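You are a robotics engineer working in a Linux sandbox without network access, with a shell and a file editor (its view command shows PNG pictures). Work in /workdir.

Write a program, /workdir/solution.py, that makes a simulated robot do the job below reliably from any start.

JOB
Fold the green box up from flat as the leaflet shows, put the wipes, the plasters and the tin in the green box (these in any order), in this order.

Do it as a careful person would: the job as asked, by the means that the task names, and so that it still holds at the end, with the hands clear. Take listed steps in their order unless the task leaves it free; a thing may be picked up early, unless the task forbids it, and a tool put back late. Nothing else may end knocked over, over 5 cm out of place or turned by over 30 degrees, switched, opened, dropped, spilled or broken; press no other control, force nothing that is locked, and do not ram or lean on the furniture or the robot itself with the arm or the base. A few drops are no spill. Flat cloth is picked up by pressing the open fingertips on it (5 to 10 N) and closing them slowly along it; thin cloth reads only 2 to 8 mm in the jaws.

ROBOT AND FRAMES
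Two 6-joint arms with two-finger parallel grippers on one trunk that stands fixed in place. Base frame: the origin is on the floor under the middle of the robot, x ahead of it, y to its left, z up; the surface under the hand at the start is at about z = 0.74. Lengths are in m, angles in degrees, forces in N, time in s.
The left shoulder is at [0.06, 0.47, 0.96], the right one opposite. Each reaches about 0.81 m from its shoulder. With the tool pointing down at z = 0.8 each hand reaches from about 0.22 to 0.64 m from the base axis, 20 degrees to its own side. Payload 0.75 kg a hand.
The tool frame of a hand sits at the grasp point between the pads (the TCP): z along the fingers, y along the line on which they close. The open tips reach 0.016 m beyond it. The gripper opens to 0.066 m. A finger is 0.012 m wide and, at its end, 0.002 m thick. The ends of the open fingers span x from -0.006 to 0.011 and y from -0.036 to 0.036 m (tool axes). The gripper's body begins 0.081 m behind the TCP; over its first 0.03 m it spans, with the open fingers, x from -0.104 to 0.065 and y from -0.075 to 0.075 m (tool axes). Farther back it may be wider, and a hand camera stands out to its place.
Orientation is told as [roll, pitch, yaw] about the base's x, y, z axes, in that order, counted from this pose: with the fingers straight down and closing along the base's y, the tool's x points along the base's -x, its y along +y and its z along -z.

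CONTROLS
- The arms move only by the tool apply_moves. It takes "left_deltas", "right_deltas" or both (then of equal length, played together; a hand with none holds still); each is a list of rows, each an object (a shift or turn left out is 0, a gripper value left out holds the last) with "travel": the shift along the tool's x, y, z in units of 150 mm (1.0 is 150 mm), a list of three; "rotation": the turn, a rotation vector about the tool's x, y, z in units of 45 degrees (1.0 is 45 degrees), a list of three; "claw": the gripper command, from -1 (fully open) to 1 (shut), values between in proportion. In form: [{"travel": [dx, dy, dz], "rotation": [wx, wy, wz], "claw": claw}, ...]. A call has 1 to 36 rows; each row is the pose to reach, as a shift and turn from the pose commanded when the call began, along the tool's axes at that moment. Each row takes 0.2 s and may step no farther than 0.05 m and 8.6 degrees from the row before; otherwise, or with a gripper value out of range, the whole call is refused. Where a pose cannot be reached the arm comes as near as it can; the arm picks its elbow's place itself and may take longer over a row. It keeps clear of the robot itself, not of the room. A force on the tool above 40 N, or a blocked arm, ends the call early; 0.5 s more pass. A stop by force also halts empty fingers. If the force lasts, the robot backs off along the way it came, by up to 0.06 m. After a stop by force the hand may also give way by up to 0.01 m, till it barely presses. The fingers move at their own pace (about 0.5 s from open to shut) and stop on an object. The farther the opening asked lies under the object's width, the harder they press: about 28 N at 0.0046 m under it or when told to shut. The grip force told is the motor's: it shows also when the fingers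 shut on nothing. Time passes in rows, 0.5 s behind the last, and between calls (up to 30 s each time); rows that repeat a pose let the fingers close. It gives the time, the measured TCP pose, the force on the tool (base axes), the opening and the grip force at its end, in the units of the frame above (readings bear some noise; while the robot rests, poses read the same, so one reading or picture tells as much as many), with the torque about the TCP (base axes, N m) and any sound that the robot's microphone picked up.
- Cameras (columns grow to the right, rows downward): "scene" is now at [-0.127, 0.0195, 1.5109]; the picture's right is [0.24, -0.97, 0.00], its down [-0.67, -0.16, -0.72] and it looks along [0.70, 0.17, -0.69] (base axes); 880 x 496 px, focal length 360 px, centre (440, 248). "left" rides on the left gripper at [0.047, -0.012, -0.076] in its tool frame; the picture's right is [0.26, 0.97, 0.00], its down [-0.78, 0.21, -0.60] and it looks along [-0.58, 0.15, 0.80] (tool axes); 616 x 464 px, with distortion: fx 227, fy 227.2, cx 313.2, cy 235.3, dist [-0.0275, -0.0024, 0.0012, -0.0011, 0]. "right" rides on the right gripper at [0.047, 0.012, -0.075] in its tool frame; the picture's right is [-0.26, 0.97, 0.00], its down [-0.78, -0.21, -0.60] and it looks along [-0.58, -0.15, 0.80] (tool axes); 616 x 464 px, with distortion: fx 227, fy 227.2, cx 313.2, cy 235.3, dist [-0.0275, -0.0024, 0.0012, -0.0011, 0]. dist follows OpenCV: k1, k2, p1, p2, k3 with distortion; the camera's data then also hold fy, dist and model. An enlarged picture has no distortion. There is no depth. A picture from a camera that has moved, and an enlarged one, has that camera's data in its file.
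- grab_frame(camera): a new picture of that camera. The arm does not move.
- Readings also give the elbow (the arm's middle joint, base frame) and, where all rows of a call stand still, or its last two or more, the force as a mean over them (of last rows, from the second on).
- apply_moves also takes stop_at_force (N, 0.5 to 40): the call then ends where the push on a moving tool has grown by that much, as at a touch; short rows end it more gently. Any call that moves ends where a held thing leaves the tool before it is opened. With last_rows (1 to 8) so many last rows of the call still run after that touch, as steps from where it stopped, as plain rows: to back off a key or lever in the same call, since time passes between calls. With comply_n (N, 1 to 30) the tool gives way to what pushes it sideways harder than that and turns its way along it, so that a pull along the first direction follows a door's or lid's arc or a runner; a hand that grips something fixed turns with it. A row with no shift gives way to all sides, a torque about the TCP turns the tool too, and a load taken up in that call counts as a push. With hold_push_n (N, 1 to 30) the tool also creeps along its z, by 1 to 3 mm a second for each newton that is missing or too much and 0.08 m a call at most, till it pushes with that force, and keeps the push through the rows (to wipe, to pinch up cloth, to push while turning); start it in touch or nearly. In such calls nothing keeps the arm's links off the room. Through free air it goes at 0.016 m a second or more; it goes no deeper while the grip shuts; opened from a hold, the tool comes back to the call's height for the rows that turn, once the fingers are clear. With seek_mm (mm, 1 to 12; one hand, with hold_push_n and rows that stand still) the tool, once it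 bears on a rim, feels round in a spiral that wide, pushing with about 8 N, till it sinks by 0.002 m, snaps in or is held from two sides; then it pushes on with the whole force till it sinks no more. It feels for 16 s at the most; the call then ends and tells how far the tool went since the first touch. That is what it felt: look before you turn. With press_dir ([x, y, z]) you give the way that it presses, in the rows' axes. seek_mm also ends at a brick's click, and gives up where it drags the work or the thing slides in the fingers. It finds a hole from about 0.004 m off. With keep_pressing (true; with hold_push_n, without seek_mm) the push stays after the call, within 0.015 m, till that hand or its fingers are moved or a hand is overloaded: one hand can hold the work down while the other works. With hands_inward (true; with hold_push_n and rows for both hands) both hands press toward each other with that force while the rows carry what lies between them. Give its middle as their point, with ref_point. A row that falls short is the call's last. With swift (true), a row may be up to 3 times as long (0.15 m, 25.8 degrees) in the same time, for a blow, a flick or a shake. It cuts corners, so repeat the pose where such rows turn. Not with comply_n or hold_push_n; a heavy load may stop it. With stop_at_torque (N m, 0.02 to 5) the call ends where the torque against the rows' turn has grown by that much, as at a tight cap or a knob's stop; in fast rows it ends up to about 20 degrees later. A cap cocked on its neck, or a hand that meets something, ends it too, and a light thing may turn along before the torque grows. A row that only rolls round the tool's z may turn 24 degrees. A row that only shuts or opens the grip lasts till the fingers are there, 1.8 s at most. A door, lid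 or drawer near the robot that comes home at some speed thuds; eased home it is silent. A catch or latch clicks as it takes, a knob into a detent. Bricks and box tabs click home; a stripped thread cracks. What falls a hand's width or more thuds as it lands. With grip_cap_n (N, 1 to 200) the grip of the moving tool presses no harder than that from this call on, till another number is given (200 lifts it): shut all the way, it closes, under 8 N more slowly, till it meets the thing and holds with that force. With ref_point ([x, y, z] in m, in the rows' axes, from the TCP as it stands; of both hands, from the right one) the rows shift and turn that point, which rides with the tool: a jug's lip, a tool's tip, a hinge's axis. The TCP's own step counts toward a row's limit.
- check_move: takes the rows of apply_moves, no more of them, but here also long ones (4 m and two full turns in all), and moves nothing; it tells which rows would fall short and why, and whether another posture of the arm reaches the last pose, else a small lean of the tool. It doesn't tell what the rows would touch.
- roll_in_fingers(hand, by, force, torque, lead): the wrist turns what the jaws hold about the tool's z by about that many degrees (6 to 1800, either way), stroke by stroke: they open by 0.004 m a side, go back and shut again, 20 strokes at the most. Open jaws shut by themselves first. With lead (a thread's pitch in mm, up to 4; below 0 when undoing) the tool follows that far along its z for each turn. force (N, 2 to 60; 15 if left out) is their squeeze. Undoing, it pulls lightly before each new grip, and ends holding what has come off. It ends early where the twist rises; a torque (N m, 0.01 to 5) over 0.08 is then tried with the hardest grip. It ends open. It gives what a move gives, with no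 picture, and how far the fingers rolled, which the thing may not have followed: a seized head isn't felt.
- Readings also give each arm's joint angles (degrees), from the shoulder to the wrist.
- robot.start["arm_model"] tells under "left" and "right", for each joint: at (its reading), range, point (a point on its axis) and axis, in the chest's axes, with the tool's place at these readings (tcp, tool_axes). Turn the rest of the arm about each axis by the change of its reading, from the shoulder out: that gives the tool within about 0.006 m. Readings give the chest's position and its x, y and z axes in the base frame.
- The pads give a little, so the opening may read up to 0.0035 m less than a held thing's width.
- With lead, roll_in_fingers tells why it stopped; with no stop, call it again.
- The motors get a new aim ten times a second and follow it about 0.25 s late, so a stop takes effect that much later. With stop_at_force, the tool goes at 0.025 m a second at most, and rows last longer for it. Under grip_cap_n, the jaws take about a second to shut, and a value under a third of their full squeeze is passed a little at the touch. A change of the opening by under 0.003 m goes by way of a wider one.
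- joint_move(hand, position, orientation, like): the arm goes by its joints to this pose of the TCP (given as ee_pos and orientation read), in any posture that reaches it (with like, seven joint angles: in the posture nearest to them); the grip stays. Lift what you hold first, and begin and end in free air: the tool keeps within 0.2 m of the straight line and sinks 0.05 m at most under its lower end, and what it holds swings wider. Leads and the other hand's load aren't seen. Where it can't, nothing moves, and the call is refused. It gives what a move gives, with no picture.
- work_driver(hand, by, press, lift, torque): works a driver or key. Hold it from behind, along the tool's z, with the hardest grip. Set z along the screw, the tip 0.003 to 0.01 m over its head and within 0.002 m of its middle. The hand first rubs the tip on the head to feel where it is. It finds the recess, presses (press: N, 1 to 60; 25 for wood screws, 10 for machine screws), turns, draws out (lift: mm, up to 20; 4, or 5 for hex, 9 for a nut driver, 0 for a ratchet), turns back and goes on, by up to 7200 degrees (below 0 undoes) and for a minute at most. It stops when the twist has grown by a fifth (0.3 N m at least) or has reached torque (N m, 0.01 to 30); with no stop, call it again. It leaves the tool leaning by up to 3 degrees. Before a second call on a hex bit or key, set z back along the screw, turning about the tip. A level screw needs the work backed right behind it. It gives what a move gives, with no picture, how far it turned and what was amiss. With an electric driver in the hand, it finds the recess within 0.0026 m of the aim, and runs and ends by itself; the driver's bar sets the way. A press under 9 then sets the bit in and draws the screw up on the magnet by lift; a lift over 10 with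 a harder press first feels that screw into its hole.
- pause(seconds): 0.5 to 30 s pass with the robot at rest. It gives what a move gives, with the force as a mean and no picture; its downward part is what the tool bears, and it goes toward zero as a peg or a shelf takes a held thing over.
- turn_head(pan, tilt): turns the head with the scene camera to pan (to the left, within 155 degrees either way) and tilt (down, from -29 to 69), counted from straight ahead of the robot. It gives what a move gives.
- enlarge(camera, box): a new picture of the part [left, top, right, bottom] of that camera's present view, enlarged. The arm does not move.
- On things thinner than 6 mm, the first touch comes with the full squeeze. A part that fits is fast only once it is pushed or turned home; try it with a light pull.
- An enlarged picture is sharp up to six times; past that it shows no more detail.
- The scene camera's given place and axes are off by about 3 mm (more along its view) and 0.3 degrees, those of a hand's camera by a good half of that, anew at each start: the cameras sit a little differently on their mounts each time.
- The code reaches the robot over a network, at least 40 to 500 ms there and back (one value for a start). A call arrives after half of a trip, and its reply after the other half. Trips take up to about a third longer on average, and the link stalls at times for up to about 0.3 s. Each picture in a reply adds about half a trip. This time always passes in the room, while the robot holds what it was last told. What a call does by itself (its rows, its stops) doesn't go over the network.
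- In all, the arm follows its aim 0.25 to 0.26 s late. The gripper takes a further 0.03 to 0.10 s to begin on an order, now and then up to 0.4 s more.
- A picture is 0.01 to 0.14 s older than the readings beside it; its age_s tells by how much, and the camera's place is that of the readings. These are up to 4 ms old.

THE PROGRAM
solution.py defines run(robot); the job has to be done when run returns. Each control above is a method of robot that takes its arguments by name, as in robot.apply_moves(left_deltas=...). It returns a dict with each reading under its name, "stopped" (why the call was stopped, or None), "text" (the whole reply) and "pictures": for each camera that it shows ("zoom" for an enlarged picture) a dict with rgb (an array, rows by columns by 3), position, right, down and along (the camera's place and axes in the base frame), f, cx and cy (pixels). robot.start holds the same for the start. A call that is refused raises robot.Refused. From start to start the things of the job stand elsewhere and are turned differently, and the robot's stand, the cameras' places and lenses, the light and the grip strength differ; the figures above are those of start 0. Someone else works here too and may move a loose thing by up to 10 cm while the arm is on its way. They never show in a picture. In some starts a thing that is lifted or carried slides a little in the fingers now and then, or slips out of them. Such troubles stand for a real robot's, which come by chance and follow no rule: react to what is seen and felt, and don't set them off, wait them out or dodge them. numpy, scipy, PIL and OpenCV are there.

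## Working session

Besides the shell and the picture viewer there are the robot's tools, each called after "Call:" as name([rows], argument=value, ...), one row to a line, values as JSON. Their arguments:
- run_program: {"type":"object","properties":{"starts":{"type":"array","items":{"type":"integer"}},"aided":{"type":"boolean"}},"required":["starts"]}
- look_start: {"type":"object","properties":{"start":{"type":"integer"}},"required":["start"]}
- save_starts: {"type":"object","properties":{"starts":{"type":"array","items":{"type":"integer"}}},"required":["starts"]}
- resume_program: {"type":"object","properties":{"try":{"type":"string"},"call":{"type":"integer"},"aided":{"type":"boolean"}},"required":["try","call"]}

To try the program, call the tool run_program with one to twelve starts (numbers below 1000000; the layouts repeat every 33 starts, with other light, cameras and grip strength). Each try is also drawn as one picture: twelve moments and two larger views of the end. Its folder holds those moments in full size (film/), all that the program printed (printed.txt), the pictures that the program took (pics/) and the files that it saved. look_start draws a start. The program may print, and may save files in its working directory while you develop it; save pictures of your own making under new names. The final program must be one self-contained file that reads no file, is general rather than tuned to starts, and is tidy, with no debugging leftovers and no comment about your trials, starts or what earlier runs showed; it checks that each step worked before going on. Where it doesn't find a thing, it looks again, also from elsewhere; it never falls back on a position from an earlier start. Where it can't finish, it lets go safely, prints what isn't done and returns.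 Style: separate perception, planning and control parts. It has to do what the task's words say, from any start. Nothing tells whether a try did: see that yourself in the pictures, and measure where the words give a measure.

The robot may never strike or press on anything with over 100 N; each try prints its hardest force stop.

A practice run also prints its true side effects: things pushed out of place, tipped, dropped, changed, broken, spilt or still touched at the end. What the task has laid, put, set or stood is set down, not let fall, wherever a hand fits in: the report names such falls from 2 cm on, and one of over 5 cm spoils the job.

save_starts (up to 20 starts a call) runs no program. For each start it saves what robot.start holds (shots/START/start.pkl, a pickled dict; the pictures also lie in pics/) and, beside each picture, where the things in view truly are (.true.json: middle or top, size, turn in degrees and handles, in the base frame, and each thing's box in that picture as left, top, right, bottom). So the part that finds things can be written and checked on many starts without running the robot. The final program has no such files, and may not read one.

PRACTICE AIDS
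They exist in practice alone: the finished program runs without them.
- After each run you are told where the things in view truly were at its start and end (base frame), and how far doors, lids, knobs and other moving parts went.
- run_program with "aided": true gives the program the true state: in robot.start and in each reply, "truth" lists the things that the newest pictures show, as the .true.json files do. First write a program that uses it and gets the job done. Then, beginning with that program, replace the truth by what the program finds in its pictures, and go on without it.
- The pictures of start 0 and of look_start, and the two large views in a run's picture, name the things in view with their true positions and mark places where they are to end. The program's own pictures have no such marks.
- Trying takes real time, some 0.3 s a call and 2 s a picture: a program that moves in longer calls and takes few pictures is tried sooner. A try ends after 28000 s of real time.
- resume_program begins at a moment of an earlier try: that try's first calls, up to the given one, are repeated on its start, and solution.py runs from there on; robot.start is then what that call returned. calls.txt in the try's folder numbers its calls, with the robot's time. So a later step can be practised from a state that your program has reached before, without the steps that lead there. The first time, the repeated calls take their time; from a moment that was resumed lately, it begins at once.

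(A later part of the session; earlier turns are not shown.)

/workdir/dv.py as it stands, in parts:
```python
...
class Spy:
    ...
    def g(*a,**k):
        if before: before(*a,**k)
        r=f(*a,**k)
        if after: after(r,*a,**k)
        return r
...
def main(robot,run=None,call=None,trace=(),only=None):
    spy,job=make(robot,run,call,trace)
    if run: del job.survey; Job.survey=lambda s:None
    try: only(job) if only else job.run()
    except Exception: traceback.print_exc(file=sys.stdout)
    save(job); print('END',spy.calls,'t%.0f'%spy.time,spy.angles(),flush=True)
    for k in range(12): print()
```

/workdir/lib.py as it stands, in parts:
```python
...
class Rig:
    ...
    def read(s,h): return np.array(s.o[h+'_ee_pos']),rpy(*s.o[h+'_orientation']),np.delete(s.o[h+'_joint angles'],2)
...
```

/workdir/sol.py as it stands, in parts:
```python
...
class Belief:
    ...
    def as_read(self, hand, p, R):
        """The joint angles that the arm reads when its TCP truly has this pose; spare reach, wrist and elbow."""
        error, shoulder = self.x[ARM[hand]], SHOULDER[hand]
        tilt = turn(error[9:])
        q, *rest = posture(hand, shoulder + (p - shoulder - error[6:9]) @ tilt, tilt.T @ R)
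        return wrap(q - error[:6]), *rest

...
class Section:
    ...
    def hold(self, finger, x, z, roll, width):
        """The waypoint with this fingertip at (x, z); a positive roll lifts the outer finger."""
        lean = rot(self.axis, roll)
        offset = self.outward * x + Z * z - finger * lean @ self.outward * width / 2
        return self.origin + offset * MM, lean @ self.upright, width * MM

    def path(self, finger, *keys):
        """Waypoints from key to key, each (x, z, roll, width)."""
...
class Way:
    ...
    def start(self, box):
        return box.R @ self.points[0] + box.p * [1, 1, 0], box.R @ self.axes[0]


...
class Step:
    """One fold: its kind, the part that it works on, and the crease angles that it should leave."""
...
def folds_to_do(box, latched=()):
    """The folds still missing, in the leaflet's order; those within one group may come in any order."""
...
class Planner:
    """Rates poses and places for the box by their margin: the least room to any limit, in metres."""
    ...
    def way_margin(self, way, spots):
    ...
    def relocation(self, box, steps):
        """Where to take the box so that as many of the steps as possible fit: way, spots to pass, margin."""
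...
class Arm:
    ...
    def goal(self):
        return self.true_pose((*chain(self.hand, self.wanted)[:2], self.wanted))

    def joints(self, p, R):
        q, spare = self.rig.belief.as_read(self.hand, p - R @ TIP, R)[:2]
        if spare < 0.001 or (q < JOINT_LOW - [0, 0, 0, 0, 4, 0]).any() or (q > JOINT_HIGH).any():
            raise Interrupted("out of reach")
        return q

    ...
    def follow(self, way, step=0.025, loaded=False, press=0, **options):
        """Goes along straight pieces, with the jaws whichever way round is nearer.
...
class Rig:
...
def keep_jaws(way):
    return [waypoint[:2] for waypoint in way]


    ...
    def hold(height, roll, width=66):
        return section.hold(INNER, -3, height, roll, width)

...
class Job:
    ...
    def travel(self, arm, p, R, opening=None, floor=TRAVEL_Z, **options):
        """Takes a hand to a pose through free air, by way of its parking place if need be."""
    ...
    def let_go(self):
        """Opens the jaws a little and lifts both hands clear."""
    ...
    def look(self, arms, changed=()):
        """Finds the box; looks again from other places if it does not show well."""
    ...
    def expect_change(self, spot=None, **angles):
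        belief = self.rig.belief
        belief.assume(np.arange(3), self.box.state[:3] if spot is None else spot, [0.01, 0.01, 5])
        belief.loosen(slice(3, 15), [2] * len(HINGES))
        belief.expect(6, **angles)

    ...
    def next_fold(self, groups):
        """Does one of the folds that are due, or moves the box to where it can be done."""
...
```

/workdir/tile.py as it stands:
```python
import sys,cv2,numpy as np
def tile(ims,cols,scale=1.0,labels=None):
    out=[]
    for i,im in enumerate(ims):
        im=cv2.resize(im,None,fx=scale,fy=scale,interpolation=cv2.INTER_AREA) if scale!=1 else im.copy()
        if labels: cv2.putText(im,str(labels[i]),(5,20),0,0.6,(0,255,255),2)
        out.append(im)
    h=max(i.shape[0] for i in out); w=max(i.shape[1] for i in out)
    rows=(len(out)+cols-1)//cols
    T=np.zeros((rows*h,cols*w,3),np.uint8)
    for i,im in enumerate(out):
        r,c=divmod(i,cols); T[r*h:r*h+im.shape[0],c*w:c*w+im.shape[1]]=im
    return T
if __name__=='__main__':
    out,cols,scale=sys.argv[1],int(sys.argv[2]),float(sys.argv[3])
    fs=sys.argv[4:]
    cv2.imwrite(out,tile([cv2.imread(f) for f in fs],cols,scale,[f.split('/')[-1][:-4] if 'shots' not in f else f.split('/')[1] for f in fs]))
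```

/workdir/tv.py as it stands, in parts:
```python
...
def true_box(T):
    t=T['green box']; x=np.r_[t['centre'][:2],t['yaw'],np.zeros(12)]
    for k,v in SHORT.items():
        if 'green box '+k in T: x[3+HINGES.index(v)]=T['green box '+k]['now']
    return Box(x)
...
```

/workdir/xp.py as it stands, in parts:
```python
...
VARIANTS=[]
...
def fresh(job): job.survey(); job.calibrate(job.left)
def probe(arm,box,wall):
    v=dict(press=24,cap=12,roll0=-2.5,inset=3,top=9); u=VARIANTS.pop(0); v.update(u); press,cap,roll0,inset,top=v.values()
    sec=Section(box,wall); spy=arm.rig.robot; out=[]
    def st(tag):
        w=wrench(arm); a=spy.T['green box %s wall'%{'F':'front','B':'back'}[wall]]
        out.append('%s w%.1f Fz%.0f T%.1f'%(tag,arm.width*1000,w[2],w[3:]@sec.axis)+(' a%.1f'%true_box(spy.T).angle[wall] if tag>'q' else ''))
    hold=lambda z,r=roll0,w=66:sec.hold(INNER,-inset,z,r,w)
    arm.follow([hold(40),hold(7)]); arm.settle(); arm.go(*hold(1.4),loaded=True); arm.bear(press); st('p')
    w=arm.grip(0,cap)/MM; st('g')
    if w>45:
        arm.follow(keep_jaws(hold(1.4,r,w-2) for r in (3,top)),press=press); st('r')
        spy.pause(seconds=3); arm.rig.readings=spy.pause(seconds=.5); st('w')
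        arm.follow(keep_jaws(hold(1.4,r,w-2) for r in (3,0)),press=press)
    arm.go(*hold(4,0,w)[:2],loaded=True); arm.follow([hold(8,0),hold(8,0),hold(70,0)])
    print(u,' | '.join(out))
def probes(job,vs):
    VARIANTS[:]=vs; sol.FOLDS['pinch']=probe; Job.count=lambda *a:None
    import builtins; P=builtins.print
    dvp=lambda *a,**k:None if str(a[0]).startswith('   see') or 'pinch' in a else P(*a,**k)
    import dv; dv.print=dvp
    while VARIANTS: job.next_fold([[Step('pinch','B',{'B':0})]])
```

Call:
run_program(starts=[0,14], aided=true)

```text
start 0: the program crashed; ended at 274 s after 153 calls; force stops 0; side effects: none; picture: runs/062_start0/film.png
truly, at the start (base frame, m): green box middle [0.318, 0.36, 0.741], turned -45.0 degrees; wipes middle [0.413, 0.022, 0.762], turned -51.0 degrees; green box inside top [0.321, 0.363, 0.743], turned -45.0 degrees; plasters middle [0.471, 0.076, 0.759], turned -48.0 degrees; tin middle [0.53, 0.13, 0.761], turned -47.0 degrees; green box right front ear middle [0.342, 0.211, 0.741], turned to 0.0 degrees (shut 90.0, open 0.0); small bamboo board middle [0.475, 0.079, 0.743], turned -47.0 degrees; green box back wall middle [0.382, 0.424, 0.741], turned to 0.0 degrees (shut 90.0, open 0.0); green box right inner wall middle [0.454, 0.225, 0.741], turned to 0.0 degrees (shut 90.0, open 0.0); green box right wall top middle [0.431, 0.247, 0.741], turned to 0.0 degrees (shut 90.0, open 0.0); green box left back ear middle [0.295, 0.51, 0.741], turned to 0.0 degrees (shut 90.0, open 0.0); green box front wall middle [0.254, 0.296, 0.741], turned to 0.0 degrees (shut 90.0, open 0.0); green box left outer wall middle [0.228, 0.45, 0.741], turned to 0.0 degrees (shut 90.0, open 0.0); green box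 right outer wall middle [0.408, 0.27, 0.741], turned to 0.0 degrees (shut 90.0, open 0.0); green box right back ear middle [0.468, 0.337, 0.741], turned to 0.0 degrees (shut 90.0, open 0.0); green box left wall top middle [0.205, 0.473, 0.741], turned to 0.0 degrees (shut 90.0, open 0.0)
truly, at the end (base frame, m): green box middle [0.275, 0.306, 0.741], turned -40.0 degrees; wipes middle [0.413, 0.022, 0.762], turned -51.0 degrees; green box inside top [0.277, 0.309, 0.743], turned -40.0 degrees; plasters middle [0.471, 0.076, 0.759], turned -48.0 degrees; tin middle [0.53, 0.13, 0.761], turned -47.0 degrees; green box back wall middle [0.333, 0.375, 0.742], turned to 1.1 degrees (shut 90.0, open 0.0); green box right back ear middle [0.426, 0.295, 0.742], turned to 0.2 degrees (shut 90.0, open 0.0); green box left back ear middle [0.239, 0.453, 0.742], turned to 0.2 degrees (shut 90.0, open 0.0); green box right outer wall middle [0.372, 0.223, 0.742], turned to 0.1 degrees (shut 90.0, open 0.0); green box left outer wall middle [0.177, 0.388, 0.742], turned to 0.1 degrees (shut 90.0, open 0.0); green box right wall top middle [0.397, 0.202, 0.742], turned to -0.1 degrees (shut 90.0, open 0.0); green box front wall middle [0.216, 0.236, 0.742], turned to 0.1 degrees (shut 90.0, open 0.0); green box right inner wall middle [0.421, 0.182, 0.742], turned to -0.0 degrees (shut 90.0, open 0.0); green box right front ear middle [0.31, 0.159, 0.742], turned to 0.3 degrees (shut 90.0, open 0.0); orange t-shirt middle [0.649, 0.252, 0.792], its own corners (two of the hem, then the upper outer ends) [[0.708, 0.347, 0.795], [0.76, 0.292, 0.79], [0.717, 0.224, 0.791], [0.625, 0.318, 0.793]], the middle of its top edge [0.726, 0.332, 0.791], 28% lying open; small bamboo board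 middle [0.475, 0.079, 0.743], turned -47.0 degrees
truly, parts that move: green box right front ear turns from 90 (shut) to 0 (open) degrees: 0 at the start, 0 to 0.4 on the way, 0.3 at the end; green box back wall turns from 90 (shut) to 0 (open) degrees: 0 at the start, 0 to 11.8 on the way, 1.1 at the end; green box right inner wall turns from 90 (shut) to 0 (open) degrees: 0 at the start, 0 to 0 on the way, -0 at the end; green box right wall top turns from 90 (shut) to 0 (open) degrees: 0 at the start, -0.1 to 0 on the way, -0.1 at the end; green box left back ear turns from 90 (shut) to 0 (open) degrees: 0 at the start, 0 to 0.2 on the way, 0.2 at the end; green box front wall turns from 90 (shut) to 0 (open) degrees: 0 at the start, 0 to 0.1 on the way, 0.1 at the end; green box left outer wall turns from 90 (shut) to 0 (open) degrees: 0 at the start, 0 to 0.5 on the way, 0.1 at the end; green box right outer wall turns from 90 (shut) to 0 (open) degrees: 0 at the start, 0 to 0.3 on the way, 0.1 at the end
   see 5 s s139 d0.08 err 1.1 0.7 0.3 
   see 8 sl s242 d0.05 err 4.3 -0.7 0.2 
   see 11 sl s186 d0.07 err 5.5 0.1 0.2 
   see 14 sl s256 d0.06 err 5.8 -0.3 0.1 
   see 17 sl s231 d0.07 err 6.0 -0.3 0.1 
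  calib left [-0.2 -0.  -0.3  1.5 -3.   1.6 -6.   1.9  0.9 -0.1  0.1  0.1]
{} p w65.8 Fz23 T-0.5 | g w59.6 Fz25 T-0.9 | r w44.5 Fz1 T-0.0 a0.0 | w w0.1 Fz1 T-0.0 a0.0
{'roll0': -3.3} p w64.7 Fz30 T1.0 | g w54.6 Fz22 T-0.6 | r w53.5 Fz12 T-0.5 a11.4 | w w53.4 Fz10 T-0.4 a11.6
{'roll0': -4.1} p w65.2 Fz26 T0.9 | g w49.1 Fz22 T-0.1 | r w36.4 Fz4 T-0.0 a0.0 | w w0.1 Fz1 T0.0 a0.0
{'roll0': -1.7} p w65.8 Fz24 T-0.9 | g w60.1 Fz24 T-0.7 | r w59.7 Fz12 T-0.5 a11.6 | w w59.3 Fz11 T-0.5 a11.6
{'roll0': -3.3, 'cap': 7} p w65.2 Fz30 T1.0 | g w56.9 Fz24 T0.3 | r w39.9 Fz10 T-0.2 a0.1 | w w0.0 Fz0 T-0.0 a-0.0
{'roll0': -3.3, 'cap': 18} p w65.2 Fz30 T1.1 | g w51.7 Fz25 T-0.2 | r w49.9 Fz15 T-0.7 a11.5 | w w49.9 Fz15 T-0.6 a11.6
{'roll0': -3.3, 'inset': 6} p w65.0 Fz28 T0.8 | g w55.3 Fz29 T0.2 | r w54.9 Fz13 T-0.5 a11.5 | w w54.9 Fz12 T-0.5 a11.5
{'roll0': -3.3, 'inset': 6, 'cap': 7} p w64.8 Fz34 T1.2 | g w54.6 Fz26 T-0.0 | r w54.5 Fz15 T-0.6 a11.6 | w w54.5 Fz15 T-0.5 a11.8
END 153 t272 (275,306,-40) 
Traceback (most recent call last):
  File "solution.py", line 5, in run
    def run(robot): dv.main(robot,only=go)
                    ~~~~~~~^^^^^^^^^^^^^^^
  File "/workdir/dv.py", line 87, in main
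    for k in range(12): print()
                        ~~~~~^^
  File "/workdir/xp.py", line 49, in <lambda>
    dvp=lambda *a,**k:None if str(a[0]).startswith('   see') or 'pinch' in a else P(*a,**k)
                                  ~^^^
IndexError: tuple index out of range

start 14: the program crashed; ended at 217 s after 150 calls; force stops 0; side effects: none; picture: runs/062_start14/film.png
truly, at the start (base frame, m): green box middle [0.303, 0.196, 0.741], turned -57.0 degrees; wipes middle [0.599, -0.086, 0.762], turned 126.0 degrees; green box inside top [0.306, 0.199, 0.743], turned -57.0 degrees; plasters middle [0.537, -0.137, 0.759], turned 129.0 degrees; tin middle [0.475, -0.188, 0.761], turned 130.0 degrees; green box back wall middle [0.379, 0.245, 0.741], turned to 0.0 degrees (shut 90.0, open 0.0); green box right back ear middle [0.444, 0.141, 0.741], turned to 0.0 degrees (shut 90.0, open 0.0); green box right outer wall middle [0.372, 0.089, 0.741], turned to 0.0 degrees (shut 90.0, open 0.0); green box front wall middle [0.227, 0.148, 0.741], turned to 0.0 degrees (shut 90.0, open 0.0); green box left back ear middle [0.312, 0.347, 0.741], turned to 0.0 degrees (shut 90.0, open 0.0); green box right wall top middle [0.389, 0.062, 0.741], turned to 0.0 degrees (shut 90.0, open 0.0); green box left outer wall middle [0.234, 0.304, 0.741], turned to 0.0 degrees (shut 90.0, open 0.0); green box right front ear middle [0.294, 0.045, 0.741], turned to 0.0 degrees (shut 90.0, open 0.0); green box right inner wall middle [0.406, 0.035, 0.741], turned to 0.0 degrees (shut 90.0, open 0.0); green box left wall top middle [0.217, 0.331, 0.741], turned to 0.0 degrees (shut 90.0, open 0.0); green box left front ear middle [0.162, 0.251, 0.741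], turned to 0.0 degrees (shut 90.0, open 0.0)
truly, at the end (base frame, m): green box middle [0.296, 0.173, 0.741], turned -46.0 degrees; wipes middle [0.599, -0.086, 0.762], turned 126.0 degrees; green box inside top [0.299, 0.176, 0.743], turned -46.0 degrees; plasters middle [0.537, -0.137, 0.759], turned 129.0 degrees; tin middle [0.475, -0.188, 0.761], turned 130.0 degrees; green box back wall middle [0.361, 0.236, 0.742], turned to 0.0 degrees (shut 90.0, open 0.0); green box right back ear middle [0.445, 0.147, 0.742], turned to 0.3 degrees (shut 90.0, open 0.0); green box left back ear middle [0.275, 0.323, 0.742], turned to 0.6 degrees (shut 90.0, open 0.0); green box right outer wall middle [0.385, 0.081, 0.742], turned to 0.0 degrees (shut 90.0, open 0.0); green box left outer wall middle [0.207, 0.264, 0.742], turned to 0.1 degrees (shut 90.0, open 0.0); green box front wall middle [0.231, 0.11, 0.742], turned to 0.1 degrees (shut 90.0, open 0.0); green box right wall top middle [0.407, 0.058, 0.742], turned to -0.0 degrees (shut 90.0, open 0.0); green box left wall top middle [0.185, 0.288, 0.742], turned to -0.1 degrees (shut 90.0, open 0.0); green box right inner wall middle [0.43, 0.035, 0.742], turned to -0.0 degrees (shut 90.0, open 0.0); green box right front ear middle [0.317, 0.023, 0.742], turned to 0.3 degrees (shut 90.0, open 0.0); orange t-shirt middle [0.685, 0.075, 0.792], its own corners (two of the hem, then the upper outer ends) [[0.744, 0.17, 0.795], [0.796, 0.115, 0.79], [0.753, 0.048, 0.791], [0.66, 0.142, 0.793]], the middle of its top edge [0.761, 0.155, 0.791], 28% lying open
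truly, parts that move: green box back wall turns from 90 (shut) to 0 (open) degrees: 0 at the start, -0.1 to 11.6 on the way, 0 at the end; green box right back ear turns from 90 (shut) to 0 (open) degrees: 0 at the start, 0 to 0.3 on the way, 0.3 at the end; green box right outer wall turns from 90 (shut) to 0 (open) degrees: 0 at the start, 0 to 0.4 on the way, 0 at the end; green box front wall turns from 90 (shut) to 0 (open) degrees: 0 at the start, 0 to 0.1 on the way, 0.1 at the end; green box left back ear turns from 90 (shut) to 0 (open) degrees: 0 at the start, 0 to 0.6 on the way, 0.6 at the end; green box right wall top turns from 90 (shut) to 0 (open) degrees: 0 at the start, 0 to 0 on the way, -0 at the end; green box left outer wall turns from 90 (shut) to 0 (open) degrees: 0 at the start, 0 to 0.4 on the way, 0.1 at the end; green box right front ear turns from 90 (shut) to 0 (open) degrees: 0 at the start, 0 to 0.3 on the way, 0.3 at the end
   see 5 s s137 d0.09 err 0.3 4.0 -0.5 
   see 8 sl s245 d0.06 err 2.2 1.2 -0.5 
   see 11 sl s158 d0.07 err 2.2 0.6 -0.5 
   see 14 sl s262 d0.06 err 2.5 0.1 -0.6 
   see 17 sl s221 d0.08 err 2.7 0.2 -0.6 
  calib left [-0.4 -0.2 -0.1  3.6 -2.2  2.  -2.1  5.3  0.3  0.  -0.   0.2]
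{} p w65.9 Fz27 T0.7 | g w61.3 Fz23 T-0.4 | r w35.9 Fz8 T-0.3 a0.0 | w w0.0 Fz4 T-0.0 a0.0
{'roll0': -3.3} p w65.5 Fz27 T0.8 | g w53.8 Fz25 T-0.0 | r w52.6 Fz13 T-0.5 a11.5 | w w52.5 Fz11 T-0.4 a11.5
{'roll0': -4.1} p w65.6 Fz30 T1.0 | g w42.4 Fz23 T0.1
{'roll0': -1.7} p w66.2 Fz23 T-0.8 | g w62.2 Fz27 T-1.0 | r w61.8 Fz12 T-0.6 a11.6 | w w38.1 Fz5 T-0.1 a0.1
{'roll0': -3.3, 'cap': 7} p w65.5 Fz25 T0.8 | g w53.3 Fz24 T0.3 | r w27.8 Fz2 T-0.0 a0.0 | w w0.0 Fz0 T0.0 a-0.0
{'roll0': -3.3, 'cap': 18} p w65.2 Fz31 T1.0 | g w48.5 Fz28 T-0.4 | r w25.4 Fz8 T-0.1 a0.0 | w w0.0 Fz5 T0.0 a-0.0
{'roll0': -3.3, 'inset': 6} p w65.7 Fz26 T0.8 | g w53.2 Fz22 T0.1 | r w52.5 Fz13 T-0.6 a10.7 | w w52.5 Fz13 T-0.5 a10.8
{'roll0': -3.3, 'inset': 6, 'cap': 7} p w65.1 Fz26 T0.8 | g w49.8 Fz20 T0.4 | r w30.9 Fz4 T-0.1 a0.0 | w w0.0 Fz0 T0.0 a-0.0
END 150 t216 (296,173,-46) 
Traceback (most recent call last):
  File "solution.py", line 5, in run
    def run(robot): dv.main(robot,only=go)
                    ~~~~~~~^^^^^^^^^^^^^^^
  File "/workdir/dv.py", line 87, in main
    for k in range(12): print()
                        ~~~~~^^
  File "/workdir/xp.py", line 49, in <lambda>
    dvp=lambda *a,**k:None if str(a[0]).startswith('   see') or 'pinch' in a else P(*a,**k)
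                                  ~^^^
IndexError: tuple index out of range
```

```bash
cd /workdir && python3 - <<'EOF'
s=open('xp.py').read()
s=s.replace("None if str(a[0]).startswith","None if not a or str(a[0]).startswith")
s=s.replace("dict(press=24,cap=12,roll0=-2.5,inset=3,top=9)","dict(press=32,cap=12,roll0=-2,inset=3,top=12)")
s=s.replace("""        spy.pause(seconds=3); arm.rig.readings=spy.pause(seconds=.5); st('w')
""","")
s=s.replace("for r in (3,top)),press=press); st('r')","for r in (2,5)),press=press); st('r')\n        arm.follow(keep_jaws(hold(1.4,r,w-2) for r in (8,top)),press=press); st('s')")
s=s.replace("out.append('%s w%.1f Fz%.0f T%.1f'%(tag,arm.width*1000,w[2],w[3:]@sec.axis)+","out.append('%s w%.1f F%.0f/%.0f T%.1f c%.0f'%(tag,arm.width*1000,w[2],w[:3]@sec.outward,w[3:]@sec.axis,(true_box(spy.T).p-p0)@sec.outward*1000)+")
s=s.replace("spy=arm.rig.robot; out=[]","spy=arm.rig.robot; out=[]; p0=true_box(spy.T).p")
s=s.replace("print(u,' | '.join(out))","print(*u.items(),' | '.join(out))")
s=s.replace("while VARIANTS: job.next_fold([[Step('pinch','B',{'B':0})]])","""while VARIANTS:
        try: job.next_fold([[Step('pinch','B',{'B':0})]])
        except Interrupted as e: P('INT',str(e)[:60]); job.let_go(); job.expect_change(); job.look([job.left])""")
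open('xp.py','w').write(s)
EOF
cat > solution.py <<'EOF'
import sys; sys.path.insert(0,'/workdir')
import dv,xp,sol
V=[{},dict(cap=8),dict(cap=8,inset=6),dict(inset=6),dict(roll0=-1.2,inset=5,cap=10),dict(roll0=-2.6,inset=5,cap=10),dict(inset=1,cap=10),dict(cap=17,inset=5)]
def go(j): xp.fresh(j); xp.probes(j,V)
def run(robot): dv.main(robot,only=go)
EOF
```

```text
(no output)
```

Call:
run_program(starts=[0,14], aided=true)

```text
start 0: the program ran to its end; ended at 239 s after 145 calls; force stops 0; side effects: none; picture: runs/063_start0/film.png
truly, at the start (base frame, m): green box middle [0.318, 0.36, 0.741], turned -45.0 degrees; wipes middle [0.413, 0.022, 0.762], turned -51.0 degrees; green box inside top [0.321, 0.363, 0.743], turned -45.0 degrees; plasters middle [0.471, 0.076, 0.759], turned -48.0 degrees; tin middle [0.53, 0.13, 0.761], turned -47.0 degrees; green box right front ear middle [0.342, 0.211, 0.741], turned to 0.0 degrees (shut 90.0, open 0.0); small bamboo board middle [0.475, 0.079, 0.743], turned -47.0 degrees; green box back wall middle [0.382, 0.424, 0.741], turned to 0.0 degrees (shut 90.0, open 0.0); green box right inner wall middle [0.454, 0.225, 0.741], turned to 0.0 degrees (shut 90.0, open 0.0); green box right wall top middle [0.431, 0.247, 0.741], turned to 0.0 degrees (shut 90.0, open 0.0); green box left back ear middle [0.295, 0.51, 0.741], turned to 0.0 degrees (shut 90.0, open 0.0); green box front wall middle [0.254, 0.296, 0.741], turned to 0.0 degrees (shut 90.0, open 0.0); green box left outer wall middle [0.228, 0.45, 0.741], turned to 0.0 degrees (shut 90.0, open 0.0); green box right outer wall middle [0.408, 0.27, 0.741], turned to 0.0 degrees (shut 90.0, open 0.0); green box right back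 ear middle [0.468, 0.337, 0.741], turned to 0.0 degrees (shut 90.0, open 0.0); green box left wall top middle [0.205, 0.473, 0.741], turned to 0.0 degrees (shut 90.0, open 0.0)
truly, at the end (base frame, m): green box middle [0.254, 0.296, 0.741], turned -46.0 degrees; wipes middle [0.413, 0.022, 0.762], turned -51.0 degrees; green box inside top [0.257, 0.299, 0.743], turned -46.0 degrees; plasters middle [0.471, 0.076, 0.759], turned -48.0 degrees; tin middle [0.53, 0.13, 0.761], turned -47.0 degrees; green box back wall middle [0.319, 0.36, 0.746], turned to 8.2 degrees (shut 90.0, open 0.0); green box right back ear middle [0.403, 0.271, 0.745], turned to 0.0 degrees (shut 90.0, open 0.0); green box left back ear middle [0.233, 0.446, 0.745], turned to 0.0 degrees (shut 90.0, open 0.0); green box right outer wall middle [0.344, 0.205, 0.742], turned to 0.1 degrees (shut 90.0, open 0.0); green box left outer wall middle [0.165, 0.388, 0.742], turned to 0.3 degrees (shut 90.0, open 0.0); green box right wall top middle [0.366, 0.182, 0.742], turned to -0.0 degrees (shut 90.0, open 0.0); green box front wall middle [0.19, 0.233, 0.742], turned to 0.1 degrees (shut 90.0, open 0.0); green box right inner wall middle [0.388, 0.159, 0.742], turned to -0.0 degrees (shut 90.0, open 0.0); green box right front ear middle [0.276, 0.147, 0.742], turned to 0.0 degrees (shut 90.0, open 0.0); small bamboo board middle [0.475, 0.079, 0.743], turned -47.0 degrees; orange t-shirt middle [0.649, 0.252, 0.792], its own corners (two of the hem, then the upper outer ends) [[0.708, 0.347, 0.795], [0.76, 0.292, 0.79], [0.717, 0.224, 0.791], [0.625, 0.318, 0.793]], the middle of its top edge [0.726, 0.332, 0.791], 28% lying open
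truly, parts that move: green box right front ear turns from 90 (shut) to 0 (open) degrees: 0 at the start, 0 to 0 on the way, 0 at the end; green box back wall turns from 90 (shut) to 0 (open) degrees: 0 at the start, 0 to 22.2 on the way, 8.2 at the end; green box right inner wall turns from 90 (shut) to 0 (open) degrees: 0 at the start, 0 to 0 on the way, -0 at the end; green box right wall top turns from 90 (shut) to 0 (open) degrees: 0 at the start, 0 to 0 on the way, -0 at the end; green box left back ear turns from 90 (shut) to 0 (open) degrees: 0 at the start, 0 to 0 on the way, 0 at the end; green box front wall turns from 90 (shut) to 0 (open) degrees: 0 at the start, 0 to 0.1 on the way, 0.1 at the end; green box left outer wall turns from 90 (shut) to 0 (open) degrees: 0 at the start, 0 to 0.5 on the way, 0.3 at the end; green box right outer wall turns from 90 (shut) to 0 (open) degrees: 0 at the start, 0 to 0.2 on the way, 0.1 at the end
   see 5 s s140 d0.08 err 1.1 0.8 0.3 
   see 8 sl s243 d0.06 err 4.3 -0.7 0.2 
   see 11 sl s186 d0.07 err 5.6 -0.0 0.1 
   see 14 sl s257 d0.06 err 5.8 -0.4 0.1 
   see 17 sl s231 d0.06 err 5.9 -0.3 0.1 
  calib left [-0.2 -0.  -0.3  1.6 -3.   1.6 -6.   2.   0.9 -0.1  0.1  0.1]
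p w66.2 F31/1 T-1.1 c1 | g w62.3 F33/-0 T-1.1 c1 | r w62.0 F17/2 T-0.7 c1 a7.8 | s w61.6 F20/1 T-0.9 c1 a15.4
('cap', 8) p w65.8 F31/1 T-1.0 c0 | g w60.7 F35/0 T-1.2 c0 | r w60.6 F17/3 T-0.7 c0 a9.8 | s w60.1 F14/3 T-0.7 c0 a16.8
('cap', 8) ('inset', 6) p w65.6 F31/2 T-1.0 c0 | g w62.9 F32/1 T-1.1 c0 | r w62.3 F16/4 T-0.7 c0 a11.2 | s w62.0 F17/4 T-0.8 c0 a18.4
('inset', 6) p w65.8 F32/1 T-1.0 c0 | g w64.1 F34/1 T-1.2 c0 | r w63.9 F16/2 T-0.7 c0 a12.6 | s w63.7 F19/0 T-0.9 c0 a20.3
('roll0', -1.2) ('inset', 5) ('cap', 10) p w65.7 F29/1 T-1.0 c-1 | g w60.9 F34/-2 T-1.1 c-1 | r w60.8 F12/4 T-0.4 c-1 a12.9 | s w60.4 F14/2 T-0.6 c-1 a20.1
('roll0', -2.6) ('inset', 5) ('cap', 10) p w65.8 F37/-0 T0.7 c0 | g w64.3 F31/2 T-0.0 c1 | r w61.0 F15/4 T-0.6 c1 a14.4 | s w60.9 F15/5 T-0.7 c1 a21.7
('inset', 1) ('cap', 10) p w66.0 F32/2 T-1.1 c0 | g w58.5 F32/-2 T-1.0 c0 | r w58.5 F14/3 T-0.5 c0 a15.3 | s w58.1 F17/3 T-0.7 c0 a22.2
('cap', 17) ('inset', 5) p w66.0 F28/-0 T-0.9 c0 | g w60.6 F34/0 T-1.2 c0 | r w57.6 F13/5 T-0.4 c0 a16.3 | s w54.6 F19/5 T-0.7 c-1 a22.2
END 145 t237 (254,296,-46) B8

start 14: the program ran to its end; ended at 204 s after 152 calls; force stops 1, the hardest at 40 N; side effects: none; picture: runs/063_start14/film.png
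truly, at the start (base frame, m): green box middle [0.303, 0.196, 0.741], turned -57.0 degrees; wipes middle [0.599, -0.086, 0.762], turned 126.0 degrees; green box inside top [0.306, 0.199, 0.743], turned -57.0 degrees; plasters middle [0.537, -0.137, 0.759], turned 129.0 degrees; tin middle [0.475, -0.188, 0.761], turned 130.0 degrees; green box back wall middle [0.379, 0.245, 0.741], turned to 0.0 degrees (shut 90.0, open 0.0); green box right back ear middle [0.444, 0.141, 0.741], turned to 0.0 degrees (shut 90.0, open 0.0); green box right outer wall middle [0.372, 0.089, 0.741], turned to 0.0 degrees (shut 90.0, open 0.0); green box front wall middle [0.227, 0.148, 0.741], turned to 0.0 degrees (shut 90.0, open 0.0); green box left back ear middle [0.312, 0.347, 0.741], turned to 0.0 degrees (shut 90.0, open 0.0); green box right wall top middle [0.389, 0.062, 0.741], turned to 0.0 degrees (shut 90.0, open 0.0); green box left outer wall middle [0.234, 0.304, 0.741], turned to 0.0 degrees (shut 90.0, open 0.0); green box right front ear middle [0.294, 0.045, 0.741], turned to 0.0 degrees (shut 90.0, open 0.0); green box right inner wall middle [0.406, 0.035, 0.741], turned to 0.0 degrees (shut 90.0, open 0.0); green box left wall top middle [0.217, 0.331, 0.741], turned to 0.0 degrees (shut 90.0, open 0.0); green box left front ear middle [0.162, 0.251, 0.741], turned to 0.0 degrees (shut 90.0, open 0.0)
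truly, at the end (base frame, m): green box middle [0.246, 0.156, 0.741], turned -56.0 degrees; wipes middle [0.599, -0.086, 0.762], turned 126.0 degrees; green box inside top [0.249, 0.158, 0.743], turned -56.0 degrees; plasters middle [0.537, -0.137, 0.759], turned 129.0 degrees; tin middle [0.475, -0.188, 0.761], turned 130.0 degrees; green box back wall middle [0.321, 0.207, 0.744], turned to 4.6 degrees (shut 90.0, open 0.0); green box right back ear middle [0.388, 0.105, 0.744], turned to 0.2 degrees (shut 90.0, open 0.0); green box left back ear middle [0.251, 0.307, 0.744], turned to 0.2 degrees (shut 90.0, open 0.0); green box right outer wall middle [0.317, 0.05, 0.742], turned to 0.0 degrees (shut 90.0, open 0.0); green box left outer wall middle [0.174, 0.262, 0.741], turned to -0.0 degrees (shut 90.0, open 0.0); green box right wall top middle [0.335, 0.024, 0.742], turned to -0.0 degrees (shut 90.0, open 0.0); green box front wall middle [0.171, 0.105, 0.742], turned to 0.1 degrees (shut 90.0, open 0.0); green box right inner wall middle [0.353, -0.003, 0.742], turned to -0.0 degrees (shut 90.0, open 0.0); green box right front ear middle [0.24, 0.005, 0.742], turned to 0.0 degrees (shut 90.0, open 0.0); orange t-shirt middle [0.685, 0.075, 0.792], its own corners (two of the hem, then the upper outer ends) [[0.744, 0.17, 0.795], [0.796, 0.115, 0.79], [0.753, 0.048, 0.791], [0.66, 0.142, 0.793]], the middle of its top edge [0.761, 0.155, 0.791], 28% lying open; folded blue t-shirt middle [0.698, 0.073, 0.771], turned -44.0 degrees
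truly, parts that move: green box back wall turns from 90 (shut) to 0 (open) degrees: 0 at the start, 0 to 17.5 on the way, 4.6 at the end; green box right back ear turns from 90 (shut) to 0 (open) degrees: 0 at the start, 0 to 0.2 on the way, 0.2 at the end; green box right outer wall turns from 90 (shut) to 0 (open) degrees: 0 at the start, 0 to 0.4 on the way, 0 at the end; green box front wall turns from 90 (shut) to 0 (open) degrees: 0 at the start, 0 to 0.1 on the way, 0.1 at the end; green box left back ear turns from 90 (shut) to 0 (open) degrees: 0 at the start, 0 to 0.2 on the way, 0.2 at the end; green box right wall top turns from 90 (shut) to 0 (open) degrees: 0 at the start, -0.1 to 0 on the way, -0 at the end; green box left outer wall turns from 90 (shut) to 0 (open) degrees: 0 at the start, 0 to 0.3 on the way, -0 at the end; green box right front ear turns from 90 (shut) to 0 (open) degrees: 0 at the start, 0 to 0 on the way, 0 at the end
   see 5 s s136 d0.09 err 0.2 4.0 -0.5 
   see 8 sl s244 d0.06 err 2.2 1.2 -0.5 
   see 11 sl s156 d0.08 err 2.1 0.6 -0.5 
   see 14 sl s259 d0.06 err 2.6 0.0 -0.6 
   see 17 sl s221 d0.08 err 2.7 0.1 -0.6 
  calib left [-0.4 -0.1 -0.1  3.7 -2.2  2.  -2.3  5.4  0.4  0.  -0.   0.2]
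p w66.0 F32/0 T-1.1 c0 | g w61.2 F32/-2 T-0.9 c0 | r w60.9 F18/2 T-0.7 c0 a7.6 | s w60.8 F18/3 T-0.7 c0 a14.9
('cap', 8) p w66.0 F30/3 T-1.0 c0 | g w60.6 F30/1 T-0.9 c0 | r w60.4 F14/3 T-0.6 c0 a8.4 | s w60.1 F16/4 T-0.6 c0 a15.0
('cap', 8) ('inset', 6) p w65.7 F30/0 T-1.1 c0 | g w63.0 F32/-1 T-1.2 c0 | r w62.9 F14/2 T-0.6 c0 a7.7 | s w62.7 F16/3 T-0.6 c0 a14.3
('inset', 6) p w65.8 F29/2 T-1.1 c0 | g w63.7 F27/1 T-0.6 c0 | r w63.5 F12/3 T-0.5 c0 a8.0 | s w62.9 F13/3 T-0.6 c0 a15.3
('roll0', -1.2) ('inset', 5) ('cap', 10) p w65.9 F33/1 T-1.2 c-1 | g w63.3 F30/0 T-1.0 c-1 | r w63.3 F16/3 T-0.7 c-1 a9.1 | s w62.8 F15/1 T-0.7 c-1 a16.6
('roll0', -2.6) ('inset', 5) ('cap', 10) p w65.7 F31/2 T0.4 c0 | g w63.4 F29/2 T-0.4 c2 | r w62.2 F12/3 T-0.5 c1 a10.0 | s w62.0 F14/4 T-0.6 c1 a17.5
('inset', 1) ('cap', 10) p w65.8 F34/-1 T-0.3 c0 | g w63.0 F33/1 T-0.2 c2 | r w59.7 F16/2 T-0.6 c2 a9.4 | s w59.1 F16/2 T-0.7 c2 a16.1
  !! 144 [('stopped in row 1 (left hand)', 'the force on the tool passed its limit at 40 N (the readings are from after the stop); the commanded pose is now the measured one')]
('cap', 17) ('inset', 5) p w65.9 F30/-1 T-0.8 c0 | g w61.6 F2/1 T-0.1 c1 | r w49.9 F10/4 T-0.4 c-1 a10.1 | s w49.6 F8/3 T-0.5 c-1 a16.4
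END 152 t198 (246,156,-56) B5
```

```bash
cd /workdir && cat > off.py <<'EOF'
"""offline job from a saved state"""
import pickle
from sol import *
class Fake:
    class Refused(Exception): pass
    def __init__(s,r): s.start=r
    def __getattr__(s,n): return lambda **k:dict(s.start,stopped=None)
def load(run,call):
    d=pickle.load(open('/workdir/runs/%s/st/%d.pkl'%(run,call),'rb')); job=Job(Fake(d['readings'])); g=job.rig
    g.belief=d['belief']; job.__dict__.update(d['job']); job.planner=Planner(g,d['table'])
    for h,a in d['arms'].items(): g.arms[h].__dict__.update(a)
    return job
EOF
python3 - <<'EOF'
from off import *
import traceback
j=load('060_start6',430); print(j.left.wanted, j.left.goal[0])
groups=folds_to_do(j.box,'R')
way,path,b=j.planner.relocation(j.box,[s for g in groups for s in g])
p,R=way.start(j.box); print(p,j.left.joints(p,R))
try: j.travel(j.left,p,R)
except Exception: traceback.print_exc()
EOF
cat lk.py; grep -n "see" runs/060_start6/printed.txt | sed -n 36,66p | cut -c1-120
```

```text
[22.02087281 33.92555974 74.04078006  1.90722948 73.19343485 -1.07009203] [0.51909224 0.27683751 0.86632623]
"""replay saved looks: lk.py show run call... | lk.py all run..."""
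from dv import *
def load_look(f):
    d=pickle.load(open(f,'rb')); pics=[]
    for data,src,rd in d['pics']:
        data=dict(data,rgb=cv2.imdecode(data['rgb'],1)); p=Picture(data,src,rd); p.data=data; pics.append(p)
    return d,pics
def rdir(r): return glob.glob('/workdir/runs/%s*'%r)[0]
if __name__=='__main__':
  if sys.argv[1]=='show':
    ims=[];labs=[]
    for a in sys.argv[2:]:
        r,c=a.split(':'); d,pics=load_look(rdir(r)+'/looks/%s.pkl'%c); s=sight_box(d['prior'],pics,d['changed'],d['reaches'] or (16,10,6,4,3))
        print(a,'s%.0f d%.2f'%(s.score,s.doubt),s.wrong,errors(s.box,d['T']))
        for p in pics: s.belief.locate(p); ims.append(draw(p,s.box)); labs.append(a)
    cv2.imwrite('v/a.png',tile(ims,4 if len(ims)>4 else 2,0.75 if len(ims)>4 else 1,labs))
  else:
    for r in sys.argv[2:]:
        out=[]
        for f in sorted(glob.glob(rdir(r)+'/looks/*.pkl'),key=lambda f:int(os.path.basename(f)[:-4])):
            d,pics=load_look(f); pr=d['prior']; t=true_box(d['T']); 
            if abs(wrap(pr.x[2]-t.yaw))>90:
                sw=str.maketrans('FBLR','BFRL'); t=Box(np.r_[t.state[:2],t.yaw+180,[t.angle[h.translate(sw)] for h in HINGES]])
            for k,h in enumerate(HINGES):
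                if abs(pr.x[3+k]-t.angle[h])>12 and h not in d['changed'] and h[0] not in d['changed']: pr.x[3+k]=t.angle[h]
            s=sight_box(pr,pics,d['changed'],d['reaches'] or (16,10,6,4,3)); e=errors(s.box,d['T']).split()[4:]
            out.append('%s:%.2f%s'%(os.path.basename(f)[:-4],s.doubt,'['+' '.join(e)+']' if e else ''))
        print(r,' '.join(out))
56:   see 230 sl s225 d0.07 err 3.0 -1.2 -0.3 
58:   see 233 sl s126 d0.30 L B R err 2.7 -1.2 -0.3 
59:   see 234 sl s126 d0.30 L B R err 2.2 -1.4 -0.3 
60:   see 245 sl s-28 d1.41 RF L F LF LB err -6.4 10.2 8.6 RB+5 Ro+31 Ri+3
61:   see 247 sl s64 d0.54 RF LF R err 21.8 0.7 0.0 RB-76 Lo+69 Li+165
63:   see 250 sl s180 d0.17 R err 6.0 -1.1 0.3 LB+5 RB-75 Ro+31 Ri+3
65:   see 253 sl s212 d0.11 R err 4.8 -1.3 0.3 RB-75 Ri+58
66:   see 264 sl s276 d0.10 err 4.3 -0.7 -0.1 RB-78 Ri+61
68:   see 267 sl s166 d0.16 B err 3.9 -0.7 -0.1 RB-78 Lo+84 Li+174
70:   see 277 sl s217 d0.10 err 4.0 0.1 0.2 LB-65 Lo+83 Li+176
72:   see 280 sl s272 d0.05 err 4.2 -0.2 -0.1 LB-68 Li+4
73:   see 289 sl s150 d0.33 LB B err 4.2 -1.2 0.1 LB-69 Li+3 Ri+3
74:   see 290 sl s144 d0.35 LB B err 4.3 -1.1 0.1 LB-69 Li+3 Ri+3
76:   see 293 sl s318 d0.08 LB err 4.4 -1.3 0.2 LB-78 Li+3
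77:   see 304 sl s309 d0.07 LB err 5.1 -1.2 -0.3 LB-78 Li+3
79:   see 307 sl s177 d0.16 err 5.1 -1.3 -0.3 LB-77 Li+3 Ri+3
81:   see 317 sl s176 d0.16 err 5.1 -1.1 -0.4 Li+3 Ri+4
83:   see 320 sl s196 d0.06 err 5.1 -1.2 -0.4 Li+3 Ri+4
84:   see 331 sl s172 d0.11 err 4.5 -0.9 -0.3 Li+3 Ro-3 Ri+3
86:   see 335 sl s176 d0.22 B LF err 4.6 -0.8 -0.3 Li+3 Ri+3
87:   see 344 sl s155 d0.30 B err 4.7 -1.7 -0.1 B+3 Li+3 Ri+3
88:   see 345 sl s154 d0.31 B err 4.8 -1.6 -0.1 B+3 Li+3 Ri+3
90:   see 348 sl s179 d0.21 B err 4.9 -1.7 -0.1 Li+3 Ri+3
91:   see 357 sl s253 d0.09 err 4.5 -1.3 0.1 Ro-3 Ri+3
93:   see 361 sr s346 d0.05 err 4.1 -1.3 0.1 Ro-3 Ri+3
94:   see 364 sr s328 d0.06 err 4.2 -1.0 0.2 Ro-3 Ri+3
95:   see 367 sr s352 d0.06 err 4.2 -1.0 0.2 Ro-3 Ri+4
96:   see 370 sr s362 d0.07 err 4.2 -1.1 0.3 Li+3 Ro-3 Ri+4
98:   see 375 slr s400 d0.06 err 3.9 -1.3 0.3 Li+3 Ri+4
99:   see 395 slr s324 d0.10 LB LF err 3.2 -0.7 0.4 F+17 LF-11 RF-4 LB-14 RB-3
102:   see 418 slr s454 d0.05 err 3.9 -1.1 -0.3 Traceback (most recent call last):
  File "<stdin>", line 6, in <module>
  File "/workdir/sol.py", line 1022, in joints
    raise Interrupted("out of reach")
sol.Interrupted: out of reach
```

```bash
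cd /workdir && python3 - <<'EOF'
from off import *
j=load('060_start6',430)
groups=folds_to_do(j.box,'R')
way,path,b=j.planner.relocation(j.box,[s for g in groups for s in g])
p,R=way.start(j.box); print(p,j.rig.belief.as_read('left',p-R@TIP,R)[:2],j.planner.way_margin(way,j.box.state[None,:3]))
EOF
python3 lk.py show 060_start6:233 060_start6:245 060_start6:264 060_start6:438
```

```text
[0.54900348 0.16167296 0.84680493] (array([ 30.75185357,  69.02956242,  11.22401309,   2.90872588,
       106.83999143,  98.20897286]), np.float64(-0.0024548250569251806)) [-0.00245483]
060_start6:233 s126 d0.30 {'R', 'L', 'B'} err 2.7 -1.2 -0.3 
060_start6:245 s-28 d1.41 {'LF', 'L', 'RF', 'F', 'LB'} err -6.4 10.2 8.6 RB+5 Ro+31 Ri+3
060_start6:264 s276 d0.10 set() err 4.3 -0.7 -0.1 RB-78 Ri+61
060_start6:438 s305 d0.09 {'RB'} err 3.9 -0.7 -0.2 Ri+15
```

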